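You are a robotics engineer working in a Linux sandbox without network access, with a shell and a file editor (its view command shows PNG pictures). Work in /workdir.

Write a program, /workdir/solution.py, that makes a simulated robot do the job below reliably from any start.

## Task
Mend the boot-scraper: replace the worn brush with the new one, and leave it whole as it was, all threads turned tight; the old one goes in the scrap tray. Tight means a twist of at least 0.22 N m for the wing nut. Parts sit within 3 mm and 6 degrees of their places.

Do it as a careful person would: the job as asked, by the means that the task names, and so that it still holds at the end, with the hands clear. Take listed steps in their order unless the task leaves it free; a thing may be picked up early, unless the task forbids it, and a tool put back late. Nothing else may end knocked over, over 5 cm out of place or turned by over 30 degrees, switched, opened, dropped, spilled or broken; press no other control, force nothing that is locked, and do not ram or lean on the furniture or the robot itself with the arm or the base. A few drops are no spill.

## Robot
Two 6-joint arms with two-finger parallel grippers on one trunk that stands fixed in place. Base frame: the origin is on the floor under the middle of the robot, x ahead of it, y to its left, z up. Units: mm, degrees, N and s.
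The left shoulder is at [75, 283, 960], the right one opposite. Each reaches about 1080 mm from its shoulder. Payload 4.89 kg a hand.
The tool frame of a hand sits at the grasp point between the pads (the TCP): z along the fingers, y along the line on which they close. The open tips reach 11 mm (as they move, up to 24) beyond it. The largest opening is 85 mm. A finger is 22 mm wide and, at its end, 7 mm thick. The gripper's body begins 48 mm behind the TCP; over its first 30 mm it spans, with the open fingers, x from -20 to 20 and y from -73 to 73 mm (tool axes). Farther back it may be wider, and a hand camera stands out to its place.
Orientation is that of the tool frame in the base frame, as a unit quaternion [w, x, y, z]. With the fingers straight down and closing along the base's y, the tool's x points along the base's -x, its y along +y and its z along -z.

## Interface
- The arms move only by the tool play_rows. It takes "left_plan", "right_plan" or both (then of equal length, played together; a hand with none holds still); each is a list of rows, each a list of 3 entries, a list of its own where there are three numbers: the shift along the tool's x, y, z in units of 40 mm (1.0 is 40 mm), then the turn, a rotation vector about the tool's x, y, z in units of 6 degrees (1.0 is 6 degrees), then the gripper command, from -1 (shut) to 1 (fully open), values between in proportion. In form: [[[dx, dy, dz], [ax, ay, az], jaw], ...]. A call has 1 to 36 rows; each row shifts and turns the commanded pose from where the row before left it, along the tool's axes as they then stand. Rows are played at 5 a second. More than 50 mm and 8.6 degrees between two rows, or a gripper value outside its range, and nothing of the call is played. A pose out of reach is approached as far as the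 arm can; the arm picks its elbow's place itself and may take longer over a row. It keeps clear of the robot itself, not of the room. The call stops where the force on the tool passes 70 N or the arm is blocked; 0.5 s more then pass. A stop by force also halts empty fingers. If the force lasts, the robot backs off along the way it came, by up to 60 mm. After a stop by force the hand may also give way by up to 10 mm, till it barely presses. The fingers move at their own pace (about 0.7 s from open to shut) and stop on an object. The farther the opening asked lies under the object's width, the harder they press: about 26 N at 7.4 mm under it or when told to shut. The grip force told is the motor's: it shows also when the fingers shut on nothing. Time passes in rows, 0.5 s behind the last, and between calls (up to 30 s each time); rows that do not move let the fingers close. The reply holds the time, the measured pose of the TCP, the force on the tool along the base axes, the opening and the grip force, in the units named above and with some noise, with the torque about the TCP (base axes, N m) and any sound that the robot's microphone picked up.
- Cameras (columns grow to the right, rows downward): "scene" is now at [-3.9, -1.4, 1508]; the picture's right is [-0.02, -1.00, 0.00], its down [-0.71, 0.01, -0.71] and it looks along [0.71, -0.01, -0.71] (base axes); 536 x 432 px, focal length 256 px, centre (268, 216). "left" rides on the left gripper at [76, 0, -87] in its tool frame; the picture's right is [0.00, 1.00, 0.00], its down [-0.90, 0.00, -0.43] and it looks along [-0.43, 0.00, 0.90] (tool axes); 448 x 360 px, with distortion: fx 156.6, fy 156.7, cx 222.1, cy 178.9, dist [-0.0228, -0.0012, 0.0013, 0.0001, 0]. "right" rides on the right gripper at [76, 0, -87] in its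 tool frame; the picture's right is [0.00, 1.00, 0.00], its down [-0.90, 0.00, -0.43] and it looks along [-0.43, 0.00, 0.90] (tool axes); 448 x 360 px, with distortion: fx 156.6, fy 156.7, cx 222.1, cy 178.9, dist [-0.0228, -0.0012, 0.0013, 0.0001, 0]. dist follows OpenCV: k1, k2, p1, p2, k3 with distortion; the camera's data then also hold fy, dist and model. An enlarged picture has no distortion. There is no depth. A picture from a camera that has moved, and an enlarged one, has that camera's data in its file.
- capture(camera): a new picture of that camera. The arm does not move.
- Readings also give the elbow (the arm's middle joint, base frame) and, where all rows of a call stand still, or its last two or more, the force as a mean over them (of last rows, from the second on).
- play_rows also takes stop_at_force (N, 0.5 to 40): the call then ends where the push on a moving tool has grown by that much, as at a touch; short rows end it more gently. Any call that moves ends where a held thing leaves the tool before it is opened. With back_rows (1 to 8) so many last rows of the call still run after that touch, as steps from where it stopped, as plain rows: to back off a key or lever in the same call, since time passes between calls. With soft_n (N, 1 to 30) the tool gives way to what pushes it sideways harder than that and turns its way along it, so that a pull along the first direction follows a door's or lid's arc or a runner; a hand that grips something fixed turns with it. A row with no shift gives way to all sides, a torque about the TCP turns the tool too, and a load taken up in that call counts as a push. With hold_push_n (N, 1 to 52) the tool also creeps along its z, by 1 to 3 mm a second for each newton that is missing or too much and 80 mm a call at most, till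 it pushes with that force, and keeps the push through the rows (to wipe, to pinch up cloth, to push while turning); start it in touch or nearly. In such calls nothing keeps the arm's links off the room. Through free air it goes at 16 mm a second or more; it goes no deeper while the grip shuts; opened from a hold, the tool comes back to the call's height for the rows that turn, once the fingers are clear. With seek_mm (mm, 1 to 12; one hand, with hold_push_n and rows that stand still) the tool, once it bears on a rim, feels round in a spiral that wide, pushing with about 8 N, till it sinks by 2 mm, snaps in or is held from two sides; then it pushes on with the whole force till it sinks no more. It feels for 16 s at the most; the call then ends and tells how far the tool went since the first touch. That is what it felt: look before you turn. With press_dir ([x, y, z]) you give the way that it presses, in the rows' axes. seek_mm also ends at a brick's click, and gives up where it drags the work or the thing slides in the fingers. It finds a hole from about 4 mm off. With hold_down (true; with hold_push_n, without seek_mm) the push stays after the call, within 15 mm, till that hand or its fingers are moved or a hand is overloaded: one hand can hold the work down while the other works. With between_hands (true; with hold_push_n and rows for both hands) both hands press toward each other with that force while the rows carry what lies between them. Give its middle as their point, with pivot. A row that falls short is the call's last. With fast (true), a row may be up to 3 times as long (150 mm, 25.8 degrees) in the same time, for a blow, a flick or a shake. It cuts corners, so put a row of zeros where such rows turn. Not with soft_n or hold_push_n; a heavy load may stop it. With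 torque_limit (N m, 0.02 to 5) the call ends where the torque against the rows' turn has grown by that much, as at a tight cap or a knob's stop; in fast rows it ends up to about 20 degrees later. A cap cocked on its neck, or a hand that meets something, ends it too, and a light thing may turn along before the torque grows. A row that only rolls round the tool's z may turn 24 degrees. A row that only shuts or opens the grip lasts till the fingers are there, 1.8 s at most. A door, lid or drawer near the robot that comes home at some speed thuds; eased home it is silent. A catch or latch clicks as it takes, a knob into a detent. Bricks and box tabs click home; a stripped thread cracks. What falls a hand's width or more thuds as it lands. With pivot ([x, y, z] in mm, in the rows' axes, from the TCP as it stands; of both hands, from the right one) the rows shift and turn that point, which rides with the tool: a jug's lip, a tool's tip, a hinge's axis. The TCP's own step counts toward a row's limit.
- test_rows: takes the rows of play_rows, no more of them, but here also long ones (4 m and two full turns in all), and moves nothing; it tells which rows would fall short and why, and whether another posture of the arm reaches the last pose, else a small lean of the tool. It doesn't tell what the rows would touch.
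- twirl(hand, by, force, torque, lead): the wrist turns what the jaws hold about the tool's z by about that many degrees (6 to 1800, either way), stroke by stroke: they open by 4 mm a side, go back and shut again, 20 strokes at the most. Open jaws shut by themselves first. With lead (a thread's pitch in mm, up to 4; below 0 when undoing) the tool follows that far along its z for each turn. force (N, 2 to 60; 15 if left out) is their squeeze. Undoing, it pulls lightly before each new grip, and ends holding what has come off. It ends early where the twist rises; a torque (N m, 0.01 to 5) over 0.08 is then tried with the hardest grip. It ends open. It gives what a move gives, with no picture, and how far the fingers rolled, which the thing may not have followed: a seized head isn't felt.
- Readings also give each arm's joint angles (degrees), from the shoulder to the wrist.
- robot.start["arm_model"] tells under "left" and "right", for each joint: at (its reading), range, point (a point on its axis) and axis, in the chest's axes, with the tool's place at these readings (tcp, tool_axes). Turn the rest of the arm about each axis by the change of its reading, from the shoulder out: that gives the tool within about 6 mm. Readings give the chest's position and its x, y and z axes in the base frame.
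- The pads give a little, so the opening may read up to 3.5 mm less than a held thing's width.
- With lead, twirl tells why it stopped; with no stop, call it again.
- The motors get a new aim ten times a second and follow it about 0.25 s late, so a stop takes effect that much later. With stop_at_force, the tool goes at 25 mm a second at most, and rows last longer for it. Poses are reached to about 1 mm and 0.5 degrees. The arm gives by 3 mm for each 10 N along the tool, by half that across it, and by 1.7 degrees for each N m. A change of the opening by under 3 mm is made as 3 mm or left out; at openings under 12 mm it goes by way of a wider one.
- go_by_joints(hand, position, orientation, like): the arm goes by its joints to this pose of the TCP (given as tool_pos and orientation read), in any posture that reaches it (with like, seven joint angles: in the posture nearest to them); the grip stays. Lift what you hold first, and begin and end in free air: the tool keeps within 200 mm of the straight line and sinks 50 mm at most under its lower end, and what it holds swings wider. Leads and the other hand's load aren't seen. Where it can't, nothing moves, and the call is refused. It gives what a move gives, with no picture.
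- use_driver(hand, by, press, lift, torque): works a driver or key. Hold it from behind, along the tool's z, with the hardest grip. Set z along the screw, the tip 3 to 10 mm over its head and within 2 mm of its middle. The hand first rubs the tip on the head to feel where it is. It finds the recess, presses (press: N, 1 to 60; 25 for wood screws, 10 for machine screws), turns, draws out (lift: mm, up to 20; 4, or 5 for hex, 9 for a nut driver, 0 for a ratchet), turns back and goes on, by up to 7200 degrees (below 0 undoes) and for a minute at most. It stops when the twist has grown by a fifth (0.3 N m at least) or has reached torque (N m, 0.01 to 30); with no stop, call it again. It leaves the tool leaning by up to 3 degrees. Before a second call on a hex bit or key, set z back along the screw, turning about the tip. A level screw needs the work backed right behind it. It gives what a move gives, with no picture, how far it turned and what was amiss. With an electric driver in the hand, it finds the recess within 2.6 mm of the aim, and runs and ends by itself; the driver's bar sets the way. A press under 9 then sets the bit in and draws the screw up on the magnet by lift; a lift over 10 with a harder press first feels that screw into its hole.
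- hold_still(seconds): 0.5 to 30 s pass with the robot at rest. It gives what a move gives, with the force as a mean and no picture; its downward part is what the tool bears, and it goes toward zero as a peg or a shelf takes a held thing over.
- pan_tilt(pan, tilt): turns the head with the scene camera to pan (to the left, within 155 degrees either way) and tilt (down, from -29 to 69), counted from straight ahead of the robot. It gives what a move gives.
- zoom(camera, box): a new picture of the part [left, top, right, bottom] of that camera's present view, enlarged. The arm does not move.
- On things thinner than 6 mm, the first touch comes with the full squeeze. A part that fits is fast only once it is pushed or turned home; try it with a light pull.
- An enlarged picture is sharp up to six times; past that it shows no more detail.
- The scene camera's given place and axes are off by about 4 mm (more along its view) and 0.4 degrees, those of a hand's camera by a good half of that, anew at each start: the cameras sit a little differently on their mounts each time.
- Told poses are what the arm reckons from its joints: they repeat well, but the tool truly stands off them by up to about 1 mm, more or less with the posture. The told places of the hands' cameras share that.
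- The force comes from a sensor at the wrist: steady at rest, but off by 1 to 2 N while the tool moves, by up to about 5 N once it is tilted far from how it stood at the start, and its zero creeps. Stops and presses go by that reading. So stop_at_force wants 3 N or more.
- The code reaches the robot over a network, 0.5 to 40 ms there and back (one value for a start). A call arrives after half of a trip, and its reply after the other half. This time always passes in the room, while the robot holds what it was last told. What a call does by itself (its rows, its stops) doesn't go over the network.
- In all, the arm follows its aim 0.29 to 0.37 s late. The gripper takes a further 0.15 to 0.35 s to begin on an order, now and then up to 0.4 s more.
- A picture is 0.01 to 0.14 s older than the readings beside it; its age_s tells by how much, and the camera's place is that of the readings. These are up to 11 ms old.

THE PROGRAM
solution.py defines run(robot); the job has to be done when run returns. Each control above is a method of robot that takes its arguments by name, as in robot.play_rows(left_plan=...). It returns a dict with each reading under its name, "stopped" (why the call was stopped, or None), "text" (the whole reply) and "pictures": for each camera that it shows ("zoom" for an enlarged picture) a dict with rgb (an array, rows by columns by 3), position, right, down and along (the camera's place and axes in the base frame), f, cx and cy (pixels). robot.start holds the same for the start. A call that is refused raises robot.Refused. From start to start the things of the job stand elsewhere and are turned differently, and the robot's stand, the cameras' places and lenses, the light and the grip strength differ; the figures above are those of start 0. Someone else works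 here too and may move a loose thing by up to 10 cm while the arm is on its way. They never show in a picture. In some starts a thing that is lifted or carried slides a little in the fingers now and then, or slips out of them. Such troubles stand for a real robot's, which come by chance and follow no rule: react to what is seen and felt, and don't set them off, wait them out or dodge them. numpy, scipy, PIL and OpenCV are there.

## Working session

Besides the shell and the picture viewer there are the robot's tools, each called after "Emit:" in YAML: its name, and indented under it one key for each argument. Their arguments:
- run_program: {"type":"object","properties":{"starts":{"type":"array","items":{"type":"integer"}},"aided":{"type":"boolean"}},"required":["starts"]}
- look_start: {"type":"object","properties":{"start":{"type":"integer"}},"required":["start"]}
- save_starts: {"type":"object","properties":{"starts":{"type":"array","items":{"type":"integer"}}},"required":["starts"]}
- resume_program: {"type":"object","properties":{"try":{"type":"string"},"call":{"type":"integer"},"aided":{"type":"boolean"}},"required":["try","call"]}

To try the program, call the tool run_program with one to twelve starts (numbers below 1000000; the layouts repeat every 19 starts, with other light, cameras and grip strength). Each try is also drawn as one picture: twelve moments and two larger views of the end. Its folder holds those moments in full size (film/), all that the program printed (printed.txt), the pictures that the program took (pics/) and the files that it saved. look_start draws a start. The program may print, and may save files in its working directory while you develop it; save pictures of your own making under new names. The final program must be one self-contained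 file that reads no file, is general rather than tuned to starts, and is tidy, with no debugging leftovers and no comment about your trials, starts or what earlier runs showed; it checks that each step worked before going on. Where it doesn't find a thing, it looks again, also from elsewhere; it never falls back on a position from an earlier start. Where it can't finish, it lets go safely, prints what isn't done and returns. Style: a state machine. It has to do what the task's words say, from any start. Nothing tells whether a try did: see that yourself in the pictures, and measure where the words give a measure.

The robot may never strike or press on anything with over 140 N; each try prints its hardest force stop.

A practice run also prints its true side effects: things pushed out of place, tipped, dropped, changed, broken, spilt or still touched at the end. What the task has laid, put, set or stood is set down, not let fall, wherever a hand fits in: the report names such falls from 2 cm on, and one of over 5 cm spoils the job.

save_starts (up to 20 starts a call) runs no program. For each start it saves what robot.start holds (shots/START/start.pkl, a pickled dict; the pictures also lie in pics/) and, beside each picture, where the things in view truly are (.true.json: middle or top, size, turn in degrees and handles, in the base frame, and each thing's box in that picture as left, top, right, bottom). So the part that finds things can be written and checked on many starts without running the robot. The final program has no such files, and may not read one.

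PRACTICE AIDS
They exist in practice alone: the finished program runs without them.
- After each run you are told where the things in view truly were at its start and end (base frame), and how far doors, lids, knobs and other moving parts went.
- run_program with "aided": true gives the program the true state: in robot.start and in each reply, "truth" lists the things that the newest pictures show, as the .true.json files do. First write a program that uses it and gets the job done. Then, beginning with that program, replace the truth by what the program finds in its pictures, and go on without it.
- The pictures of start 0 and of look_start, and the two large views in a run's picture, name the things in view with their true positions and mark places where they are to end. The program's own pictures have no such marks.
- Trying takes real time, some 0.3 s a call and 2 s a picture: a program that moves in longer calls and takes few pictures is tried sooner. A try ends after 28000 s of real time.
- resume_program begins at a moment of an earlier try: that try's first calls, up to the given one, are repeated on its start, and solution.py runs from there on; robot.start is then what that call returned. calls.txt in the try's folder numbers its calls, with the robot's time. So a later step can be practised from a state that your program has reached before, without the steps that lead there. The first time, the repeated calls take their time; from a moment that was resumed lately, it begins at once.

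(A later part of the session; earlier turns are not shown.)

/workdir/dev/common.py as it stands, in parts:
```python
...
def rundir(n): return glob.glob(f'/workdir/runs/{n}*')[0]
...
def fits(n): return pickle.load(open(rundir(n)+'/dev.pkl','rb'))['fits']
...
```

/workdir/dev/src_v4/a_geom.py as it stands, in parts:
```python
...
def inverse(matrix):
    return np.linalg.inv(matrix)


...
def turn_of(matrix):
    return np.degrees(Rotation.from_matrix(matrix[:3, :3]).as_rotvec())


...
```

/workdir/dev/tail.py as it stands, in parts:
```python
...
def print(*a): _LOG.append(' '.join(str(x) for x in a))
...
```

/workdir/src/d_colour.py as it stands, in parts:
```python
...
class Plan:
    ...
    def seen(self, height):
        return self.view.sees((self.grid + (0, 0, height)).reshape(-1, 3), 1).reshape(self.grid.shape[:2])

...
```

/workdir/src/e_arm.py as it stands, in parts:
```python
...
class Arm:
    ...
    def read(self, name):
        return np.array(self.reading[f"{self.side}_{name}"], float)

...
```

```bash
cd /workdir && cat src/a_geom.py src/b_models.py; cat dev/drop.py dev/build.py dev/replay.py
```

```text
"""Mends a boot-scraper: the worn brush is exchanged for the new one.

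Units are mm, degrees, N and N m. Poses are 4 x 4 matrices along the axes of the robot's base,
with heights counted from the top of the bench.
"""
import functools
import itertools
from dataclasses import dataclass

import cv2
import numpy as np
from scipy import ndimage
from scipy.spatial import ConvexHull
from scipy.spatial.transform import Rotation

BENCH_HEIGHT = 740.0        # nominal; each hand measures it by touch
PLATE_TOP = 12.0
BOARD_THICKNESS = 18.0
BLOCK_HEIGHT = 70.0
BLOCK_TOP = PLATE_TOP + BOARD_THICKNESS + BLOCK_HEIGHT
STUD_TOP = 106.5
STUD_SHOULDER = 96.2        # where the thread gives way to the thicker shank
STUD_OFFSET = 105.0
THREAD_PITCH = 1.25
TRAY_FLOOR = 4.0


class Trouble(Exception):
    """A step did not go as it was meant to."""


# ---------------------------------------------------------------- poses

UP = np.array([0.0, 0.0, 1.0])
DOWN = np.diag([-1.0, 1.0, -1.0, 1.0])


def pose(position=(0, 0, 0), turn=(0, 0, 0)):
    """A pose from a position and a rotation vector."""
    matrix = np.eye(4)
    matrix[:3, :3] = cv2.Rodrigues(np.radians(np.asarray(turn, float)))[0]
    matrix[:3, 3] = position
    return matrix


def upright(position, yaw):
    return pose(position, (0, 0, yaw))


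def hand_pose(height, yaw=0.0, lean=0.0):
    """The tool over a thing's origin, fingers down. A positive lean lifts the hand's camera."""
    return upright((0, 0, height), yaw) @ pose(turn=(0, lean, 0)) @ DOWN


def tipping(direction, toward):
    """The least turn that takes one unit vector to another, as its axis and its angle."""
    axis = np.cross(direction, toward)
    return axis / max(np.linalg.norm(axis), 1e-9), np.degrees(np.arccos(np.clip(np.dot(direction, toward), -1, 1)))


def levelled(matrix):
    return upright(matrix[:3, 3], yaw_of(matrix))


def nudge(delta):
    return pose(delta[:3], delta[3:6])


def inverse(matrix):
    return np.linalg.inv(matrix)


def apply(matrix, points):
    return np.asarray(points, float) @ matrix[:3, :3].T + matrix[:3, 3]


def shifted(matrix, x=0.0, y=0.0, z=0.0):
    """The pose moved along the base's axes."""
    return pose((x, y, z)) @ matrix


def at_height(matrix, height):
    return shifted(matrix, z=height - matrix[2, 3])


def turn_of(matrix):
    return np.degrees(Rotation.from_matrix(matrix[:3, :3]).as_rotvec())


def yaw_of(matrix):
    return np.degrees(np.arctan2(matrix[1, 0] - matrix[0, 1], matrix[0, 0] + matrix[1, 1]))


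def tilt_of(matrix):
    return np.degrees(np.arccos(np.clip(matrix[2, 2], -1, 1)))


def wrap(angle, period=360.0):
    return (angle + period / 2) % period - period / 2


def distance(a, b):
    """The level distance between two poses."""
    return float(np.hypot(*(a[:2, 3] - b[:2, 3])))


def angle_between(a, b):
    return float(np.linalg.norm(turn_of(inverse(a) @ b)))


# ---------------------------------------------------------------- shapes of the things

class Shape:
    """Convex solids of known colours, with samples on their edges, their surfaces and their tops.

    An edge sample is a point, a tangent and, where it shows only as an outline, the surface's normal.
    A surface sample is a point, its normal and the index of its solid.
    """

    def __init__(self, spacing):
        self.spacing = spacing
        self.solids, self.hulls, self.colours, self.patches = [], [], [], []
        self.corners = np.zeros((0, 3))
        self.edges = np.zeros((0, 9))
        self.surface = np.zeros((0, 7))

    def centre(self):
        return (self.corners.min(0) + self.corners.max(0)) / 2

    def radius(self):
        return np.linalg.norm(self.corners - self.centre, axis=1).max()

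    def points(self):
        return np.vstack([self.corners, self.surface[:, :3]])

    def girths(self):
        """How far it reaches from each of its axes."""
        squares = (self.corners - self.centre) ** 2
        return np.sqrt((squares.sum(1, keepdims=True) - squares).max(0))

    def solid(self, colour, corners):
        hull = ConvexHull(corners)
        triangles = hull.points[hull.simplices]
        areas = np.linalg.norm(np.cross(*np.diff(triangles, axis=1).swapaxes(0, 1)), axis=1).cumsum() / 2
        faces = np.searchsorted(areas, np.arange(0, areas[-1] - 1e-6, (1.5 * self.spacing) ** 2), "right")
        points = (triangles[faces] * RANDOM.dirichlet((1, 1, 1), len(faces))[..., None]).sum(1)
        samples = np.column_stack([points, hull.equations[faces, :3], np.full(len(faces), len(self.solids))])
        planes = np.unique(hull.equations.round(6), axis=0)
        self.surface = np.vstack([self.surface[gap(self.surface[:, :3], [planes]) > 0.1],
                                  samples[gap(points, self.solids) > 0.1]])
        self.solids.append(planes)
        self.colours.append(colour)
        self.hulls.append(hull.points[np.sort(hull.vertices)])
        self.corners = np.vstack(self.hulls)

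    def line(self, a, b, normal=(0, 0, 0)):
        a, b = np.asarray(a, float), np.asarray(b, float)
        length = np.linalg.norm(b - a)
        count = max(1, int(length / self.spacing))
        points = a + np.outer((np.arange(count) + 0.5) / count, b - a)
        rest = np.tile(np.concatenate([(b - a) / length, normal]), (count, 1))
        self.edges = np.vstack([self.edges, np.hstack([points, rest])])

    def circle(self, centre, radius):
        points = centre + radius * SPOKES
        self.edges = np.vstack([self.edges, np.hstack([points, np.cross([0, 0, 1], SPOKES), 0 * SPOKES])])
        return points

    def barrel(self, radius, z0, z1):
        for spoke in SPOKES:
            self.line(radius * spoke + (0, 0, z0), radius * spoke + (0, 0, z1), spoke)

    def prism(self, colour, outline, y0, y1, edged=True):
        """An outline in x and z, drawn out along y."""
        near, far = ([(x, y, z) for x, z in outline] for y in (y0, y1))
        self.solid(colour, near + far)
        for i in range(len(outline) if edged else 0):
            self.line(near[i - 1], near[i])
            self.line(far[i - 1], far[i])
            self.line(near[i], far[i])

    def box(self, colour, x, y, z, edged=True):
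        self.prism(colour, [(x[0], z[0]), (x[1], z[0]), (x[1], z[1]), (x[0], z[1])], *y, edged)

    def rim(self, x, y, z, rounding):
        """The straight parts of a level rectangle with rounded corners."""
        for side in (0, 1):
            self.line((x[side], y[0] + rounding, z), (x[side], y[1] - rounding, z))
            self.line((x[0] + rounding, y[side], z), (x[1] - rounding, y[side], z))

    def patch(self, colour, x, y, z, hollow=None):
        """A level rectangle of one colour, or a band of width `hollow` along its border."""
        grid = np.array(list(itertools.product(
            *(np.linspace(lo, hi, int((hi - lo) / self.spacing) + 2) for lo, hi in (x, y)), [z])))
        if hollow:
            inside = np.minimum(grid[:, :2] - (x[0], y[0]), (x[1], y[1]) - grid[:, :2]).min(1)
            grid = grid[inside <= hollow]
        self.patches.append((colour, grid))


RANDOM = np.random.default_rng(0)
SPOKES = np.array([(np.cos(angle), np.sin(angle), 0.0) for angle in np.radians(np.arange(0, 360, 15))])


def nut_shape():
    """The wings lie along x."""
    shape = Shape(1.2)
    shape.solid("gold", np.vstack([shape.circle((0, 0, 0), 8.0), shape.circle((0, 0, 9.4), 8.0),
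                                    shape.circle((0, 0, 10.2), 7.3)]))
    shape.circle((0, 0, 10.2), 4.3)
    shape.circle((0, 0, 0), 4.3)
    shape.barrel(8.0, 0, 9.4)
    wing = [(6, 0), (19.6, 10.5), (20, 19.4), (17.2, 22), (12, 22), (6.1, 10.2)]
    for sign in (1, -1):
        shape.prism("gold", [(sign * x, z) for x, z in wing], -2.05, 2.05)
    return shape


def block_shape():
    """A side brush; its bristles point along x."""
    shape = Shape(3.0)
    shape.box("wood", (-20, 20), (-27, 27), (0, BLOCK_HEIGHT))
    shape.box("red", (20, 43), (-24, 24), (27, 66), edged=False)
    shape.circle((0, 0, BLOCK_HEIGHT), 5.0)
    shape.circle((0, 0, 0), 5.0)
    return shape


def brush_shape(board, bristles):
    """It lies along x."""
    shape = Shape(4.0)
    shape.box(board, (-125, 125), (-27, 27), (0, BOARD_THICKNESS))
    shape.box(bristles, (-78, 78), (-27, 27), (BOARD_THICKNESS, 42), edged=False)
    for sign in (1, -1):
        shape.circle((sign * STUD_OFFSET, 0, BOARD_THICKNESS), 5.0)
        shape.patch(board, sorted((sign * 84, sign * 122)), (-24, 24), BOARD_THICKNESS)
    shape.patch(bristles, (-72, 72), (-22, 22), 36)
    shape.patch("bench", (-143, 143), (-45, 45), 0, hollow=13)
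    return shape


def scraper_shape():
    """The studs stand on y, and the blade runs along them at negative x."""
    shape = Shape(5.0)
    shape.solid("dark", [(x, y, z) + 25 * spoke for x in (-61, 34) for y in (-120, 120) for z in (0, PLATE_TOP)
                         for spoke in SPOKES[::2]])
    shape.box("dark", (-60, -56), (-125, 125), (PLATE_TOP, 53), edged=False)
    for sign in (1, -1):
        shape.box("dark", (-31, 31), (sign * 127, sign * 135), (PLATE_TOP, 62), edged=False)
        shape.box("dark", (-4, 4), sign * STUD_OFFSET + np.array([-4, 4]), (PLATE_TOP, STUD_TOP), edged=False)
    shape.rim((-86, 59), (-145, 145), PLATE_TOP / 2, 25)
    shape.patch("dark", (-83, 56), (-142, 142), PLATE_TOP, hollow=14)
    shape.patch("bench", (-104, 77), (-163, 163), 0, hollow=14)
    return shape


def tray_shape():
    """It lies along x."""
    shape = Shape(5.0)
    shape.box("brown", (-150, 150), (-55, 55), (0, TRAY_FLOOR), edged=False)
    for sign in (1, -1):
        shape.box("brown", (-150, 150), (sign * 51, sign * 55), (TRAY_FLOOR, 30), edged=False)
        shape.box("brown", (sign * 146, sign * 150), (-51, 51), (TRAY_FLOOR, 30), edged=False)
    shape.rim((-150, 150), (-55, 55), 30, 15)
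    shape.patch("brown", (-146, 146), (-51, 51), 30, hollow=18)
    shape.patch("bench", (-168, 168), (-73, 73), 0, hollow=14)
    return shape


def stud_shape():
    """The threaded tip; the origin is on its top."""
    shape = Shape(1.0)
    length = STUD_TOP - STUD_SHOULDER
    shape.solid("white", np.vstack([shape.circle((0, 0, -z), radius) for z, radius in ((0, 3.0), (1, 4.0), (length, 4.0))]))
    shape.barrel(4.0, -length, -1)
    return shape


@functools.cache
def hand_shape(opening):
    """The gripper, in the tool's axes."""
    shape, half, tip = Shape(4.0), opening / 2, fingertip_reach(opening)
    for sign in (1, -1):
        shape.box("dark", (-11, 11), (sign * half, sign * (half + 7.5)), (tip - 38, tip), edged=False)
        link = [(half + 2, tip - 32), (half + 16, tip - 32), (half + 33, tip - 48), (60, -85), (5, -85)]
        shape.solid("dark", [(x, sign * y, z) for y, z in link for x in (-20, 20)])
    shape.box("dark", (-38, 38), (-45, 45), (-120, -66), edged=False)
    return shape


def fingertip_reach(opening):
    """How far the fingertips stand beyond the tool's origin."""
    return float(np.interp(opening, (0, 16, 32, 54, 70, 85), (24, 24, 23.2, 19.7, 16, 11)))


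def gap(points, solids):
    """How far each point is from the nearest of the solids, at the least; below zero inside."""
    gaps = np.full(points.shape[:-1], np.inf)
    for planes in solids:
        gaps = np.minimum(gaps, (points @ planes[:, :3].T + planes[:, 3]).max(-1))
    return gaps


def first_hit(starts, ends, planes):
    """At what share of its length each line enters the solid; infinite where it does not."""
    start = starts @ planes[:, :3].T + planes[:, 3] + 0.12
    rate = (ends - starts) @ planes[:, :3].T
    rate[np.abs(rate) < 1e-9] = 1e-9
    crossing = -start / rate
    enter = np.where(rate < 0, crossing, 0).max(-1).clip(0)
    leave = np.where(rate > 0, crossing, 1).min(-1).clip(None, 1)
    return np.where(enter < leave, enter, np.inf)


def hidden(points, eye, solids):
    """Which points have one of the solids between them and the eye."""
    covered = np.zeros(len(points), bool)
    for planes in solids:
        covered |= first_hit(points, eye, planes) < 1
    return covered


def placed(solids, at, swell=0.0):
    """The solids' planes, carried to a pose and moved outward by `swell`."""
    return [planes @ inverse(at) - (0, 0, 0, swell) for planes in solids]



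# ---- dev: made drops. DROPS: {(part name, goal): path length}
import random
_play0 = Arm.play
_DROP = dict(path=0.0, part=None)
def _play(arm, rows, pressing=False, **options):
    job = _DEV['job']
    if arm.held is not _DROP['part']: _DROP.update(part=arm.held, path=0.0)
    key = arm.held and (arm.held.name, job.goal)
    if key in DROPS and arm.held.where == 'hand' and 'hold_push_n' not in options:
        for k, row in enumerate(rows):
            step = 40 * np.linalg.norm(row[0])
            if _DROP['path'] + step >= DROPS[key]:
                share = (DROPS[key] - _DROP['path']) / step; del DROPS[key]
                held, arm.held = arm.held, None
                _play0(arm, (rows[:k] + [[[share * v for v in row[0]], [share * v for v in row[1]], row[2]]]), pressing, **options)
                arm.grip(min(85, arm.width + 22)); print(f"DROP {key} at {_p(arm.tool @ held.in_hand)}")
                held.at, held.where = arm.tool @ held.in_hand, "lost"
                raise Trouble(f"the {held.name} left the fingers")
            _DROP['path'] += step
    return _play0(arm, rows, pressing, **options)
Arm.play = _play
_init0 = Job.__init__
def _init(s, r):
    _init0(s, r); _DEV['job'] = s
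    if not RESUME:
        seed = int(abs(_DEV_seed(r)) * 10); plan_drops(random.Random(seed + SALT))
    print('DROPS', {k[0] + '>' + k[1]: round(v) for k, v in DROPS.items()})
def _DEV_seed(r): return r.start['left_tool_pos'][0] + 7 * r.start['right_tool_pos'][1]
Job.__init__ = _init
DROPS = {}
SALT = 2
def plan_drops(r):
    nuts = [(f'{s} wing nut', g) for s in ('left', 'right') for g in ('bench', 'seat')]
    rest = [(f'{s} side brush', g) for s in ('left', 'right') for g in ('bench', 'seat')] + [('worn brush', 'tray'), ('new brush', 'seat')]
    for k in nuts + r.sample(rest, 2):
        DROPS[k] = r.uniform(*{'nut': {'bench': (60, 270), 'seat': (20, 240)}, 'ush': {'bench': (60, 290), 'seat': (30, 230), 'tray': (70, 480)}}[k[0][-3:]][k[1]]) if k[0] != 'new brush' else r.uniform(40, 420)
import sys,glob,pickle,base64,re
src=''.join(open(f).read() for f in sorted(glob.glob('/workdir/src/*.py')))
a=dict(x.split('=',1) for x in sys.argv[1:] if '=' in x)
if 'final' not in sys.argv:
    body=src.split('# ---- states')[1].split('# ---- helpers')[0]
    states=re.findall(r'    def (\w+)\(self\)',body)
    res=None
    if 'resume' in a:
        d,c=a['resume'].split(':'); f=glob.glob(f'/workdir/runs/{d}*/**/dev.pkl',recursive=True)[0]
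        res=base64.b64encode(pickle.load(open(f,'rb'))['snaps'][int(c)]).decode()
    src+=open('/workdir/dev/tail.py').read()+f'\nSTATES={states!r}\nRESUME={res!r}\nSTOP={a.get("stop")}\n'
    if 'extra' in a: src+=open(a['extra']).read()
open('/workdir/solution.py','w').write(src); compile(src,'s','exec'); print(len(src.split('\n')),'lines')
import sys; sys.path.insert(0,'/workdir/dev')
from mock import *
import zlib,types
def job_at(n,call):
    sn=pickle.loads(pickle.load(open(rundir(n)+'/dev.pkl','rb'))['snaps'][call])
    j=Job(types.SimpleNamespace(start=pickle.loads(zlib.decompress(sn['start']))))
    things=[j.scraper,j.tray,j.worn,j.new,*j.blocks.values(),*j.nuts.values()]
    for t,d in zip(things,sn['things']):
        t.__dict__.update(d)
        if d.get('gripd'): t.grip=Grip(**d['gripd'])
    for a,d in zip(j.arms,sn['arms']):
        a.mount[:]=d.pop('mount'); h=d.pop('held'); a.held=None if h is None else things[h]; a.__dict__.update(d)
    j.agenda=j.agenda[len(j.agenda)-sn['left']:]; return j
def plan_at(j,n,pic):
    v=View(load(picmap(n)[pic]),j.arm.bench,j.arm.mount); v.blockers=placed(hand_shape(85).solids,v.told@inverse(j.arm.lens.told),1.2)
    p=Plan(v,j.usual_parking(j.part)[:2,3],(240,420),2.5); p.mark_bare(placed(j.part.shape.solids,j.part.at,8)); return p
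def ps(at): return f"{at[:3,3].round()} yaw {yaw_of(at):.0f} tilt {tilt_of(at):.0f}"
```

```bash
cd /workdir && grep -n "slide_down\|put_on" runs/021_start21/log.txt | head; cat dev/lg.sh; cat dev/tail.py
```

```text
555:STATE put_on call 431 t702.7 new brush>seat cpu 39
570:STATE slide_down call 437 t728.3 new brush>seat cpu 40
617:slide_down: the new brush cannot be made out between the fingers
#!/bin/bash
# lg.sh run from to
f=$(ls -d /workdir/runs/$1*)/log.txt
sed -n "${2:-1},${3:-\$}p" $f | sed "s/{'stop_at_force': \([0-9.]*\)}/saf\1/; s/, /,/g; s/  */ /g; s/\[\"stopped in row \([0-9]*\)[^]]*force on the tool changed.*/STOP\1/" | cut -c1-${W:-150}


# ======== dev harness
import pickle, time, base64, io, traceback, os, zlib
np.set_printoptions(precision=2, suppress=True, linewidth=250)
_DEV = dict(calls=0, truth=[], pic=None, clock=0, fits=[], job=None)
import builtins
_LOG = []
def print(*a): _LOG.append(' '.join(str(x) for x in a))
def _p(at): return f"{at[:3,3]} yaw {yaw_of(at):.1f} tilt {tilt_of(at):.1f}"
class _Proxy:
    def __init__(s, r): s._r = r; s.start = r.start; s.Refused = r.Refused
    def __getattr__(s, name):
        f = getattr(s._r, name)
        def g(**k):
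            r = f(**k); _DEV['calls'] += 1
            if r.get('truth'): _DEV['truth'] = r['truth']
            if name in ('capture', 'zoom'): _DEV['pic'] = _DEV['calls']
            elif name == 'play_rows':
                h = 'left' if 'left_plan' in k else 'right'; _DEV['clock'] = r['clock']
                o = {a: (round(float(b), 2) if np.isscalar(b) else np.round(b, 2).tolist()) for a, b in k.items() if not a.endswith('plan')}
                tx = [l[:130] for l in r['text'].split('\n') if 'joints allow' not in l and not l.startswith(('left_', 'right_', 'chest', 'head', 'clock', 'stops so far', 'left joints', 'right joints', 'truth'))]
                q = r[h + '_orientation']; R = np.eye(4); R[:3, :3] = Rotation.from_quat(np.roll(q, -1)).as_matrix(); R = R @ DOWN
                print(f"  #{_DEV['calls']} t{r['clock']} {h[0]} n{len(k[h+'_plan'])} {o or ''} p{r[h+'_tool_pos']} y{yaw_of(R):.1f} l{tilt_of(R):.1f} F{r[h+'_ft_force']} T{r[h+'_ft_torque']} w{r[h+'_grip_width']} {tx or ''}")
            return r
        return g
_View0 = View.__init__
def _vi(s, picture, *a, **k):
    _View0(s, picture, *a, **k); s.pic = _DEV['pic']
View.__init__ = _vi
def _truth(at):
    best = None
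    for t in _DEV['truth']:
        if 'centre' in t:
            d = np.hypot(*(np.array(t['centre'][:2]) - at[:2, 3])) + abs(t['foot_top_z'][0] - 740 - at[2, 3])
            if best is None or d < best[0]: best = (d, t)
    return f"| T {best[1]['name']} {best[1]['centre'][:2]} z{best[1]['foot_top_z'][0]-740} y{best[1]['yaw']} t{best[1]['tilt']}" if best and best[0] < 40 else ''
_fit0 = fit_edges
def fit_edges(shape, start, views, spread, *a, **k):
    at, q = _fit0(shape, start, views, spread, *a, **k)
    name = shape.name
    print(f"FIT pic{views[0].pic} {name} q{q:.2f} {_p(at)} {_truth(at)}" + (f" mount {views[0].mount}" if len(views) > 1 else ''))
    v = views[0]
    _DEV['fits'].append(dict(pic=v.pic, name=name, start=start, at=at, q=q, told=v.told.copy(), mount=v.mount.copy(), blockers=v.blockers, args=_DEV.get('search')))
    return at, q
_search0 = search_edges
def search_edges(shape, start, view, ranges, axes=None):
    _DEV['search'] = (start, ranges, axes); return _search0(shape, start, view, ranges, axes)
def _named(n):
    f = globals()[n + '_shape']
    def g(*a):
        s = f(*a); s.name = n if not a else a[1]; return s
    globals()[n + '_shape'] = g
for _n in ('nut', 'block', 'brush', 'scraper', 'tray'): _named(_n)
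STUD.name = 'stud'
_pit0 = Tufts.pitched
def _pit(s, *a):
    at, q = _pit0(s, *a); print(f"FIT tufts q{q:.2f} {_p(at)}"); return at, q
Tufts.pitched = _pit
_find0 = Plan.find
def _find(s, shape, *a):
    at, q = _find0(s, shape, *a); print(f"COL pic{s.view.pic} {shape.name} q{q:.2f} {at is not None and _p(at)} {at is not None and _truth(at)}"); return at, q
Plan.find = _find
def _snapshot(job, state):
    def sp(t):
        t.tuftsd = getattr(t, 'tufts', None) and t.tufts.__dict__
        t.gripd = getattr(t, 'grip', None) and t.grip.__dict__
        return {k: v for k, v in t.__dict__.items() if k in ('at', 'measured', 'where', 'in_hand', 'parking', 'tuftsd', 'gripd')}
    things = [job.scraper, job.tray, job.worn, job.new, *job.blocks.values(), *job.nuts.values()]
    return pickle.dumps(dict(state=state.__name__, calls=_DEV['calls'], left=len(job.agenda), things=[sp(t) for t in things],
        arms=[dict(opening=a.opening, bench=a.bench, mount=a.mount.copy(), calibrated=a.calibrated, resting=a.resting, held=a.held and things.index(a.held)) if not a.held else dict(opening=a.opening, bench=a.bench, mount=a.mount.copy(), calibrated=a.calibrated, resting=a.resting, held=things.index(a.held)) for a in job.arms],
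        start=_DEV['start']))
def _slim(start):
    s = {k: v for k, v in start.items() if k not in ('truth', 'text')}
    s['pictures'] = {c: {k: (np.zeros_like(v) if k == 'rgb' else v) for k, v in p.items()} for c, p in start['pictures'].items()}
    return zlib.compress(pickle.dumps(s))
def run(robot):
    px = _Proxy(robot); snaps = {}
    if RESUME:
        sn = pickle.loads(base64.b64decode(RESUME)); now = robot.start
        _DEV['start'] = sn['start']; px.start = pickle.loads(zlib.decompress(sn['start'])); job = Job(px)
        things = [job.scraper, job.tray, job.worn, job.new, *job.blocks.values(), *job.nuts.values()]
        for t, d in zip(things, sn['things']):
            t.__dict__.update(d)
            if d.get('gripd'): t.grip = Grip(**d['gripd'])
            if d.get('tuftsd'): t.tufts = Tufts.__new__(Tufts); t.tufts.__dict__.update(d['tuftsd'])
        if 'left_tool_pos' not in now: now = robot.hold_still(seconds=0.5); sn['calls'] += 1
        for a, d in zip(job.arms, sn['arms']):
            a.mount[:] = d.pop('mount'); h = d.pop('held'); a.held = None if h is None else things[h]; a.__dict__.update(d); a.reading = now
        job.agenda = job.agenda[len(job.agenda) - sn['left']:]; _DEV['calls'] = sn['calls']; first = sn['state']
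    else:
        _DEV['start'] = _slim(robot.start); job = Job(px); first = 'survey'
    def traced(name):
        f = getattr(job, name)
        def g():
            print(f"STATE {name} call {_DEV['calls']} t{_DEV['clock']} {job.agenda[0][0].name + '>' + job.agenda[0][1] if job.agenda else ''} cpu {time.process_time():.0f}")
            snaps.setdefault(_DEV['calls'], _snapshot(job, g))
            if STOP and STOP(job, name): return None
            return f()
        g.__name__ = name; return g
    for name in STATES: setattr(job, name, traced(name))
    try: job.run(getattr(job, first))
    except Exception: print(traceback.format_exc())
    finally:
        pickle.dump(dict(fits=_DEV["fits"], snaps=snaps), open("dev.pkl", "wb")); open("log.txt", "w").write("\n".join(_LOG) + "\n")
        builtins.print("\n".join([l for l in _LOG if not l.startswith(("  #", "FIT", "COL", "STATE", "PROBE", "DROP"))][-22:]))
```

```bash
cd /workdir && W=190 dev/lg.sh 021_start21 535 640
```

```text
 #415 t680.8 l n7 p[757.2,204.6,899.6] y0.0 l0.0 F[0.6,-0.5,0.1] T[0.07,0.07,0.0] w66.4 
 #416 t681.8 l n2 p[756.1,204.6,899.4] y-0.5 l0.0 F[0.3,0.0,0.0] T[0.0,0.04,0.01] w66.4 
FIT pic417 dark q0.64 [756.34 204.2 4. ] yaw 179.9 tilt 0.0 | T worn brush [757.0,204.0] z4.0 y-180.0 t0
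STATE choose call 417 t681.8 worn brush>tray cpu 39
 #418 t684.4 l n10 p[480.0,321.7,1080.2] y-0.1 l0.3 F[0.5,-0.6,-0.2] T[0.07,0.07,0.02] w66.4 
STATE pick_up call 418 t684.4 new brush>seat cpu 39
 #419 t685.6 r n1 p[480.5,-520.5,1080.6] y0.0 l0.4 F[-0.4,0.1,-0.1] T[-0.03,-0.07,0.01] w85.2 
 #420 t688.8 r n13 p[675.7,-233.6,889.5] y-90.2 l0.0 F[-0.5,-0.1,-0.2] T[0.01,-0.08,0.0] w85.2 
FIT pic421 stud q0.76 [ 735.44 -204.33 106.5 ] yaw -0.0 tilt 0.0 
 #422 t690.9 r n7 p[674.8,-23.9,889.7] y-90.2 l0.0 F[-0.2,0.4,-0.4] T[-0.05,-0.03,-0.01] w85.2 
FIT pic423 stud q0.75 [735.67 5.46 106.5 ] yaw -0.0 tilt 0.0 
 #424 t694.3 r n14 p[755.9,-522.0,895.0] y-99.3 l0.3 F[0.1,-0.3,0.0] T[0.07,0.01,0.0] w85.2 
FIT pic425 gold q0.91 [ 755.28 -521.62 0. ] yaw 80.9 tilt 0.0 | T new brush [755.0,-522.0] z0.0 y-99.0 t0
 #426 t695.3 r n2 p[755.9,-521.8,895.0] y-98.8 l0.2 F[-0.7,0.1,0.4] T[0.0,-0.11,-0.01] w85.2 
 #427 t696.5 r n1 p[755.9,-521.8,895.0] y-98.8 l0.2 F[-0.9,-0.2,0.4] T[0.05,-0.15,-0.01] w66.4 
 #428 t698.1 r n5 p[755.8,-521.9,812.1] y-99.3 l0.4 F[-0.2,-0.2,0.4] T[0.03,-0.04,-0.01] w66.4 
 #429 t700.7 r n10 saf10.0 p[755.8,-522.0,764.7] y-99.3 l0.4 F[-0.2,0.0,0.8] T[0.0,-0.04,0.01] w66.4 
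 #430 t702.7 r n1 p[755.7,-521.8,764.8] y-99.2 l0.2 F[-0.7,0.1,1.4] T[0.21,0.04,0.11] w54.0 
FIT pic431 gold q0.94 [ 755.76 -521.9 -0.18] yaw 80.7 tilt 0.2 | T new brush [756.0,-523.0] z0.0 y-99.0 t0
STATE choose call 431 t702.7 new brush>seat cpu 39
STATE put_on call 431 t702.7 new brush>seat cpu 39
 #432 t707.9 r n8 saf4.5 p[756.2,-521.8,879.7] y-99.2 l0.2 F[-1.2,0.2,-2.3] T[-0.03,-0.18,-0.01] w54.0 
FIT pic433 gold q0.86 [ 756.33 -521.74 114.62] yaw 80.7 tilt 0.2 | T new brush [756.0,-523.0] z115.0 y-99.0 t0
FIT tufts q0.95 [ 756.33 -521.74 114.62] yaw 80.7 tilt 0.2
FIT pic433 gold q0.86 [ 756.35 -521.72 114.57] yaw 80.7 tilt 0.2 | T new brush [756.0,-523.0] z115.0 y-99.0 t0
FIT tufts q0.95 [ 756.34 -521.76 114.82] yaw 80.7 tilt 0.3
FIT pic433 gold q0.86 [ 756.36 -521.76 114.81] yaw 80.8 tilt 0.3 | T new brush [756.0,-523.0] z115.0 y-99.0 t0
 #434 t709.8 r n3 saf4.5 p[726.0,-522.6,879.3] y-99.2 l0.2 F[0.2,-0.3,-1.6] T[0.06,0.03,0.01] w54.0 
 #435 t710.8 r n2 saf4.52 p[725.9,-522.5,879.2] y-90.0 l0.1 F[-0.5,0.2,-1.5] T[-0.02,-0.06,0.01] w54.0 
 #436 t728.3 r n29 saf4.52 p[734.6,-99.3,881.3] y-90.0 l0.5 F[-0.3,-0.3,-2.0] T[0.04,-0.07,0.0] w54.0 
FIT pic437 gold q0.93 [734.57 -99.58 118.51] yaw 90.1 tilt 0.7 | T new brush [734.0,-100.0] z115.0 y-90.0 t0
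FIT tufts q0.94 [734.57 -99.19 116.22] yaw 90.1 tilt 0.5
FIT pic437 gold q0.93 [734.56 -99.21 116.22] yaw 90.1 tilt 0.5 | T new brush [734.0,-100.0] z115.0 y-90.0 t0
FIT tufts q0.94 [734.56 -99.21 116.22] yaw 90.1 tilt 0.5
FIT pic437 gold q0.93 [734.54 -99.22 116.23] yaw 90.1 tilt 0.5 | T new brush [734.0,-100.0] z115.0 y-90.0 t0
STATE slide_down call 437 t728.3 new brush>seat cpu 40
 #438 t729.6 r n3 p[734.5,-99.6,873.4] y-90.0 l0.2 F[-0.1,0.6,-1.5] T[-0.07,-0.01,0.0] w54.0 
 #439 t736.6 r n32 p[735.0,-99.1,867.5] y-90.0 l0.0 F[-0.7,0.2,-2.6] T[-0.04,-0.1,0.0] w54.0 
FIT pic440 gold q0.95 [735.02 -99.21 102.72] yaw 90.0 tilt 0.1 | T new brush [735.0,-100.0] z103.0 y-90.0 t0
FIT tufts q0.93 [735.02 -99.13 102.26] yaw 90.0 tilt 0.2
FIT pic440 gold q0.95 [735.02 -99.14 102.28] yaw 90.0 tilt 0.2 | T new brush [735.0,-100.0] z103.0 y-90.0 t0
FIT tufts q0.94 [735.02 -99.15 102.34] yaw 90.0 tilt 0.1
FIT pic440 gold q0.95 [735.01 -99.15 102.36] yaw 90.0 tilt 0.2 | T new brush [735.0,-100.0] z103.0 y-90.0 t0
 #441 t737.9 r n3 p[735.4,-99.2,862.8] y-90.0 l0.0 F[-0.3,-0.1,-0.9] T[0.03,-0.04,-0.01] w54.0 
 #442 t744.9 r n32 p[735.2,-98.8,856.4] y-90.0 l0.2 F[-1.1,0.3,-1.8] T[-0.04,-0.17,0.02] w54.0 
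FIT pic443 gold q0.96 [735.26 -99.28 93.46] yaw 89.9 tilt 1.1 | T new brush [735.0,-100.0] z91.0 y-90.0 t0
FIT tufts q0.94 [735.25 -98.9 91.16] yaw 89.9 tilt 0.2
FIT pic443 gold q0.96 [735.26 -98.91 91.15] yaw 89.9 tilt 0.2 | T new brush [735.0,-100.0] z91.0 y-90.0 t0
FIT tufts q0.94 [735.26 -98.89 91.03] yaw 89.9 tilt 0.3
FIT pic443 gold q0.96 [735.26 -98.88 91.02] yaw 89.9 tilt 0.3 | T new brush [735.0,-100.0] z91.0 y-90.0 t0
 #444 t748.0 r n12 saf10.0 p[734.9,-98.8,810.3] y-90.0 l0.0 F[-0.1,0.2,-2.1] T[-0.02,0.0,0.04] w54.0 
FIT pic445 gold q0.68 [735.01 -99.22 47.19] yaw 89.9 tilt 0.6 | T new brush [735.0,-100.0] z46.0 y-90.0 t0
FIT tufts q0.88 [735.01 -98.91 45.36] yaw 89.9 tilt 0.4
FIT pic445 gold q0.68 [735.02 -98.9 45.43] yaw 89.9 tilt 0.4 | T new brush [735.0,-100.0] z46.0 y-90.0 t0
FIT tufts q0.87 [735.02 -98.86 45.19] yaw 89.9 tilt 0.6
FIT pic445 gold q0.65 [735.02 -98.86 45.2 ] yaw 89.9 tilt 0.6 | T new brush [735.0,-100.0] z46.0 y-90.0 t0
 #446 t750.4 r n8 saf10.0 p[735.1,-99.2,781.7] y-90.0 l0.6 F[0.1,0.2,-1.9] T[-0.04,0.01,0.03] w54.0 
FIT pic447 gold q0.60 [735.12 -96.89 14.86] yaw 90.0 tilt 0.8 | T new brush [735.0,-100.0] z16.0 y-90.0 t1
FIT tufts q0.35 [735.13 -97.57 18.99] yaw 90.0 tilt 1.4
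FIT pic447 gold q0.62 [735.12 -97.63 18.83] yaw 90.0 tilt 1.4 | T new brush [735.0,-100.0] z16.0 y-90.0 t1
FIT tufts q0.35 [735.12 -97.67 19.07] yaw 90.0 tilt 1.6
FIT pic447 gold q0.62 [735.12 -97.67 19.05] yaw 90.0 tilt 1.6 | T new brush [735.0,-100.0] z16.0 y-90.0 t1
 #448 t751.5 r n2 p[735.3,-100.0,781.7] y-90.0 l1.1 F[-0.7,4.2,-3.1] T[-0.04,-0.07,-0.06] w54.0 
 #449 t752.3 r n1 saf10.0 p[735.2,-99.8,780.3] y-90.0 l1.7 F[-0.2,7.3,-0.5] T[0.24,-0.04,0.02] w54.0 
FIT pic450 gold q0.75 [ 735.28 -100.29 19.25] yaw 90.0 tilt 0.2 | T new brush [735.0,-101.0] z12.0 y-90.0 t2
FIT tufts q0.82 [735.29 -99.51 15.14] yaw 90.0 tilt 2.1
FIT pic450 gold q0.71 [735.29 -99.47 15.19] yaw 90.0 tilt 2.1 | T new brush [735.0,-101.0] z12.0 y-90.0 t2
FIT tufts q0.83 [735.29 -99.42 14.95] yaw 90.0 tilt 2.3
FIT pic450 gold q0.71 [735.3 -99.43 14.97] yaw 90.0 tilt 2.3 | T new brush [735.0,-101.0] z12.0 y-90.0 t2
 #451 t753.4 r n2 p[735.1,-99.4,780.5] y-90.1 l0.6 F[0.8,2.6,-1.8] T[0.14,0.01,-0.07] w54.0 
 #452 t754.2 r n1 saf10.0 p[735.0,-99.4,781.3] y-90.1 l0.8 F[0.3,4.3,-3.7] T[-0.03,-0.04,-0.05] w54.0 
FIT pic453 gold q0.58 [734.91 -97.78 17.7 ] yaw 90.0 tilt 1.3 | T new brush [735.0,-100.0] z15.0 y-90.0 t1
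FIT tufts q0.37 [734.91 -97.92 18.62] yaw 90.0 tilt 1.8
FIT pic453 gold q0.59 [734.9 -97.51 18.54] yaw 90.0 tilt 1.8 | T new brush [735.0,-100.0] z15.0 y-90.0 t1
FIT tufts q0.26 [734.91 -97.61 19.28] yaw 90.0 tilt 2.2
FIT pic453 gold q0.56 [734.91 -97.55 19.21] yaw 90.0 tilt 2.2 | T new brush [735.0,-100.0] z15.0 y-90.0 t1
FIT pic453 gold q0.60 [734.89 -95.74 12.14] yaw 90.0 tilt 1.9 | T new brush [735.0,-100.0] z15.0 y-90.0 t1
FIT tufts q0.21 [734.92 -97.04 19.93] yaw 90.0 tilt 2.4
FIT pic453 gold q0.57 [734.91 -97.49 19.57] yaw 90.0 tilt 2.4 | T new brush [735.0,-100.0] z15.0 y-90.0 t1
FIT tufts q0.23 [734.91 -97.49 19.63] yaw 90.0 tilt 2.4
FIT pic453 gold q0.56 [734.92 -97.6 19.61] yaw 90.0 tilt 2.4 | T new brush [735.0,-100.0] z15.0 y-90.0 t1
FIT pic453 gold q0.39 [734.95 -92.46 0.37] yaw 89.9 tilt 8.4 | T boot-scraper base [723.0,-100.0] z0.0 y-90.0 t0
slide_down: the new brush cannot be made out between the fingers
STATE recover call 453 t754.2 new brush>seat cpu 41
 #454 t760.4 r n26 saf15.0 p[735.5,-101.7,906.6] y-90.0 l0.8 F[-0.3,0.5,-2.1] T[-0.1,-0.03,0.0] w54.0 
STATE choose call 454 t760.4 new brush>seat cpu 41
STATE find_parking call 454 t760.4 new brush>seat cpu 41
 #455 t779.0 r n30 saf4.5 p[715.5,-534.2,1021.1] y-90.0 l0.8 F[-0.7,0.5,-2.1] T[-0.08,-0.09,0.01] w54.0 
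 #457 t787.4 r n11 saf4.5 p[686.8,-684.3,1021.2] y-90.0 l0.8 F[-1.0,0.3,-1.7] T[-0.07,-0.13,0.01] w54.0 
 #459 t798.2 r n15 saf4.5 p[654.5,-474.5,1019.9] y-90.0 l0.8 F[0.3,-0.5,-2.1] T[0.08,0.03,0.01] w54.0 
find_parking: there is no bare place for the new brush
STATE recover call 460 t798.2 new brush>seat cpu 46
 #461 t800.7 r n1 saf15.0 p[654.4,-474.6,1019.9] y-90.0 l0.8 F[-0.1,-0.2,-1.7] T[0.03,-0.02,0.01] w54.0 
STATE choose call 461 t800.7 new brush>seat cpu 46
STATE find_parking call 461 t800.7 new brush>seat cpu 46
 #462 t804.7 r n6 saf4.5 p[714.8,-534.3,1019.7] y-90.0 l0.8 F[-0.8,0.6,-2.5] T[-0.1,-0.11,0.02] w54.0 
 #464 t813.2 r n11 saf4.5 p[685.1,-683.7,1020.0] y-90.0 l0.8 F[0.0,0.8,-2.4] T[-0.11,0.0,-0.01] w54.0 
 #466 t824.1 r n15 saf4.5 p[655.6,-473.6,1020.4] y-90.0 l0.8 F[-0.1,-0.6,-1.7] T[0.09,-0.01,0.01] w54.0 
find_parking: there is no bare place for the new brush
STATE recover call 467 t824.1 new brush>seat cpu 51
 #468 t826.6 r n1 saf15.0 p[655.6,-473.8,1020.4] y-90.0 l0.8 F[-0.4,-0.5,-1.8] T[0.09,-0.05,0.01] w54.0 
STATE choose call 468 t826.6 new brush>seat cpu 51
STATE find_parking call 468 t826.6 new brush>seat cpu 51
 #469 t830.7 r n6 saf4.5 p[715.2,-534.3,1019.7] y-90.0 l0.8 F[-1.2,-0.3,-1.7] T[0.03,-0.18,-0.01] w54.0 
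 #471 t839.1 r n11 saf4.5 p[685.6,-684.3,1019.8] y-90.0 l0.8 F[-0.1,0.0,-1.4] T[-0.01,0.01,0.0] w54.0 
 #473 t850.4 r n15 saf4.5 p[655.4,-473.8,1020.2] y-90.0 l0.8 F[-0.2,-0.5,-2.6] T[0.06,-0.04,-0.03] w54.0 
```

```bash
cd /workdir && K=1.3 python3 dev/showfit.py 021_start21 445 447 450 453; cat dev/showfit.py; cat dev/t17.py
```

```text
import sys; sys.path.insert(0,'/workdir/dev')
from common import *
n=sys.argv[1]; S=SHAPES(); ims=[]; k=float(os.environ.get('K',1.5))
for p in sys.argv[2:]:
    fs=[f for f in fits(n) if f['pic']==int(p)]
    if not fs:
        im=np.array(Image.open(picmap(n)[int(p)]).convert('RGB')); ims.append(cv2.resize(im,None,fx=k,fy=k,interpolation=cv2.INTER_CUBIC)); continue
    f=fs[-1]; ims.append(overlay(view_of(n,f),[(S[f['name']],f['at'])],k,f"{p} {f['name']} q{f['q']:.2f}"))
sheet(ims,int(os.environ.get('C',2)))
import sys; sys.path.insert(0,'/workdir/dev')
from common import *
import re,types
n='019_start12'; F=fits(n); sh=block_shape()
for pic in (212,214,218,222,225,227):
    f=[x for x in F if x['pic']==pic][0]; v=view_of(n,f); st,rg,tool=f['args']
    arm=types.SimpleNamespace(tool=tool,width=54); part=types.SimpleNamespace(arm=arm,kind=BLOCK,shape=sh,in_hand=inverse(hand_pose(58)),tufts=None,name='b')
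    w=Workplace.__new__(Workplace); w.view_of_load=lambda p:v; out=[]
    w.note_load=lambda p,m,at: print(pic,round(m,2),at[:3,3],round(tilt_of(at),1),apply(at,sh.centre),round(apply(at,sh.corners)[:,2].min()))
    t=time.process_time(); w.look_at_load(part); print('   %.1fs'%(time.process_time()-t),[l.split('|')[1].strip() for l in open(rundir(n)+'/log.txt') if l.startswith(f'FIT pic{pic} ')][0])
```

View /workdir/pics/m.png

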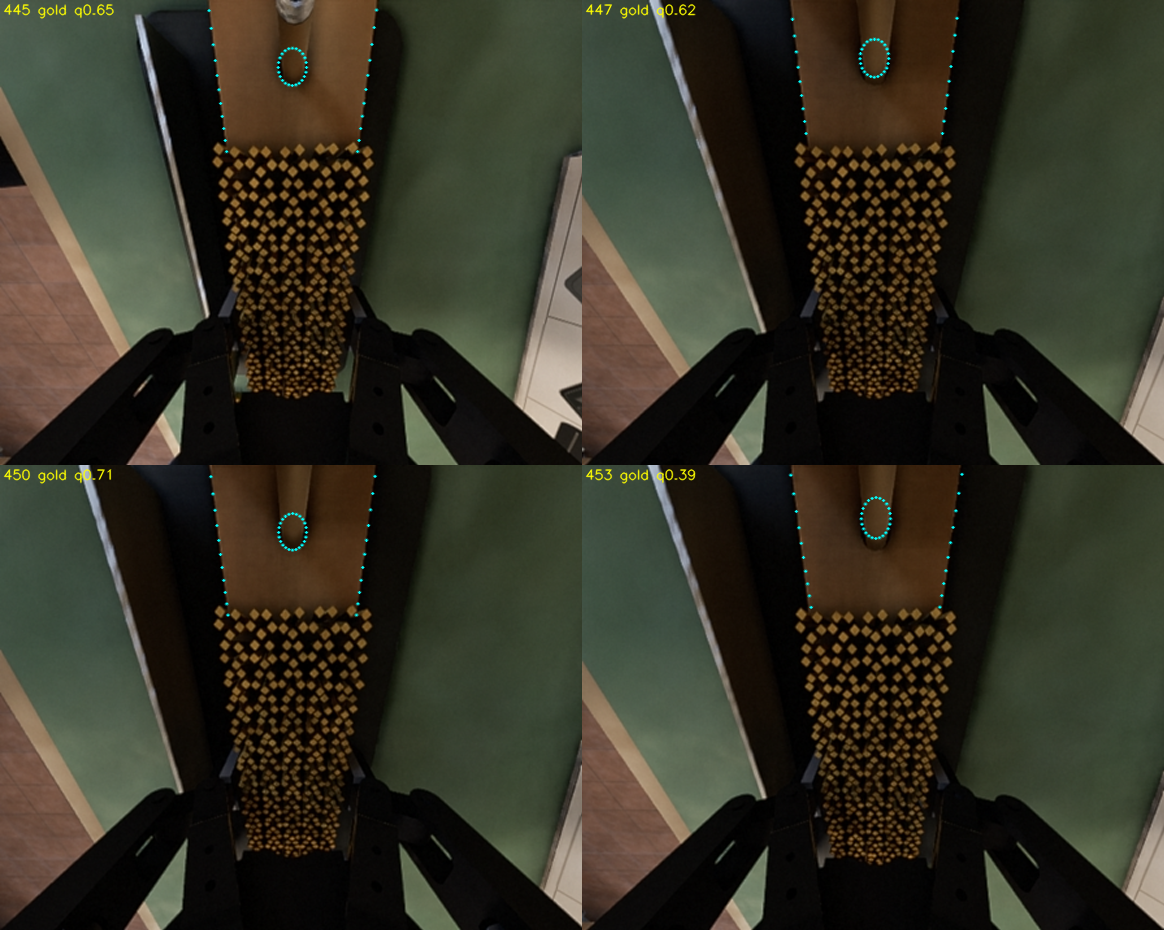

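```bash
cd /workdir && cat dev/common.py; ls runs
```

```text
import sys,glob,json,time,pickle; sys.path.insert(0,'/workdir/dev')
from vis import load
from PIL import Image
exec(''.join(open(f).read() for f in sorted(glob.glob('/workdir/src/*.py'))))
np.set_printoptions(precision=2,suppress=True,linewidth=200)
def overlay(view,items,k=2,text=None):
    im=cv2.resize(view.rgb.astype(np.uint8),None,fx=k,fy=k,interpolation=cv2.INTER_CUBIC)
    for shape,at in items:
        pts,_=visible_edges(shape,at,view)
        for p in view.pixels(apply(at,pts)): cv2.circle(im,(int(((p[0]+.5)*k-.5)*16),int(((p[1]+.5)*k-.5)*16)),int(10*max(k,1.4)),(0,255,255),-1,cv2.LINE_AA,4)
    if text: cv2.putText(im,text,(3,14),0,.45,(255,255,0),1,cv2.LINE_AA)
    return im
def sheet(ims,cols,out='/workdir/pics/m.png'):
    h=max(i.shape[0] for i in ims); w=max(i.shape[1] for i in ims)
    W=np.zeros((h*((len(ims)+cols-1)//cols),w*cols,3),np.uint8)
    for k,i in enumerate(ims): W[(k//cols)*h:(k//cols)*h+i.shape[0],(k%cols)*w:(k%cols)*w+i.shape[1]]=i
    Image.fromarray(W).save(out)
import os
def rundir(n): return glob.glob(f'/workdir/runs/{n}*')[0]
def picmap(n):
    d=rundir(n); calls=[int(l.split()[0]) for l in open(d+'/calls.txt') if l.split() and l.split()[-1] in('zoom','capture')]
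    pics=sorted((f for f in glob.glob(d+'/pics/*.png') if not os.path.basename(f).startswith('000')),key=lambda f:int(os.path.basename(f).split('_')[0]))
    return dict(zip(calls[len(calls)-len(pics):],pics))
def fits(n): return pickle.load(open(rundir(n)+'/dev.pkl','rb'))['fits']
def view_of(n,f):
    v=View(load(picmap(n)[f['pic']]),740,f['mount'].copy(),f['blockers']); v.told=f['told'].copy(); return v
SHAPES=lambda: dict(nut=nut_shape(),block=block_shape(),dark=brush_shape('grey','dark'),gold=brush_shape('wood','gold'),worn=brush_shape('grey','dark'),straw=brush_shape('wood','gold'),scraper=scraper_shape(),tray=tray_shape(),stud=stud_shape())
002_start0
003_start0
004_start0
005_start0
006_start0
007_start0
008_start0
009_start0
010_start0
011_start0
012_start0
013_start0
014_start0
015_start0
016_start0
017_start1
017_start2
017_start3
017_start4
017_start5
017_start6
018_start10
018_start13
018_start14
018_start7
018_start8
018_start9
019_start11
019_start12
019_start15
019_start3
020_start16
020_start17
020_start18
020_start3
021_start17
021_start18
021_start19
021_start20
021_start21
```

```bash
cd /workdir && cp -r src dev/src_v5 && cat > dev/t19.py <<'EOF'
import sys; sys.path.insert(0,'/workdir/dev')
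from common import *
import re
def episodes(n):
    L=open(rundir(n)+'/log.txt').read().split('\n'); F=fits(n); eps=[]; cur=None; seen={}
    for i,l in enumerate(L):
        m=re.match(r'FIT pic(\d+) (gold|dark) q',l)
        if not m: continue
        pic=int(m[1]); seen.setdefault(pic,dict(pic=pic,tufts=False,line=l,name=m[2]))
        if L[i+1].startswith('FIT tufts'): seen[pic]['tufts']=True
        seen[pic]['line']=l if not L[i-1].startswith('FIT tufts') and seen[pic]['tufts'] and 0 else l
    prev=None
    for pic,d in seen.items():
        fs=[f for f in F if f['pic']==pic and f['name']==d['name']]; d['f']=fs[-1]; d['f0']=fs[0]
        if d['tufts']:
            if not prev['tufts']: eps.append([prev])
            if eps: eps[-1].append(d)
        prev=d
    return eps
if __name__=='__main__':
    out={}
    for n in sorted(os.listdir('/workdir/runs')):
        if n<'015': continue
        try: out[n]=episodes(n)
        except Exception as e: print(n,e); continue
        for ep in out[n]:
            ch=[]
            ref=inverse(ep[0]['f']['told'])@ep[0]['f']['at']
            for d in ep[1:]:
                dl=inverse(ref)@inverse(d['f']['told'])@d['f']['at']; ch.append((np.linalg.norm(dl[:3,3]),np.linalg.norm(turn_of(dl))))
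            print(n,ep[0]['name'],ep[0]['pic'],len(ep),np.max(ch,0))
    pickle.dump(out,open('/workdir/dev/eps.pkl','wb'))
EOF
OMP_NUM_THREADS=1 python3 dev/t19.py
```

```text
019_start11 dark 271 7 [0.75 0.8 ]
019_start11 gold 304 6 [0.7  0.25]
019_start12 dark 282 7 [2.96 0.96]
019_start12 gold 345 6 [0.88 1.21]
019_start15 dark 271 7 [1.2  1.26]
019_start15 gold 304 6 [0.46 0.86]
019_start3 dark 283 7 [0.4  0.32]
019_start3 gold 376 7 [1.49 0.52]
020_start16 dark 281 4 [0.79 0.9 ]
020_start16 dark 412 3 [4.68 0.82]
020_start16 gold 439 2 [0.25 0.21]
020_start16 gold 548 7 [0.93 0.33]
020_start17 dark 432 4 [0.62 0.77]
020_start17 dark 504 8 [6.99 0.67]
020_start3 dark 445 6 [0.55 0.37]
020_start3 gold 538 8 [3.37 0.94]
021_start17 dark 386 6 [4.56 1.14]
021_start17 gold 418 2 [0.33 0.31]
021_start17 gold 516 9 [0.68 3.41]
021_start18 dark 374 6 [0.58 0.79]
021_start18 gold 406 7 [0.47 0.38]
021_start19 dark 396 4 [0.53 0.52]
021_start20 dark 356 3 [0.41 0.45]
021_start20 dark 386 6 [1.35 1.28]
021_start20 gold 451 7 [0.82 0.64]
021_start21 dark 399 6 [1.53 1.9 ]
021_start21 gold 431 9 [17.37  9.13]
```

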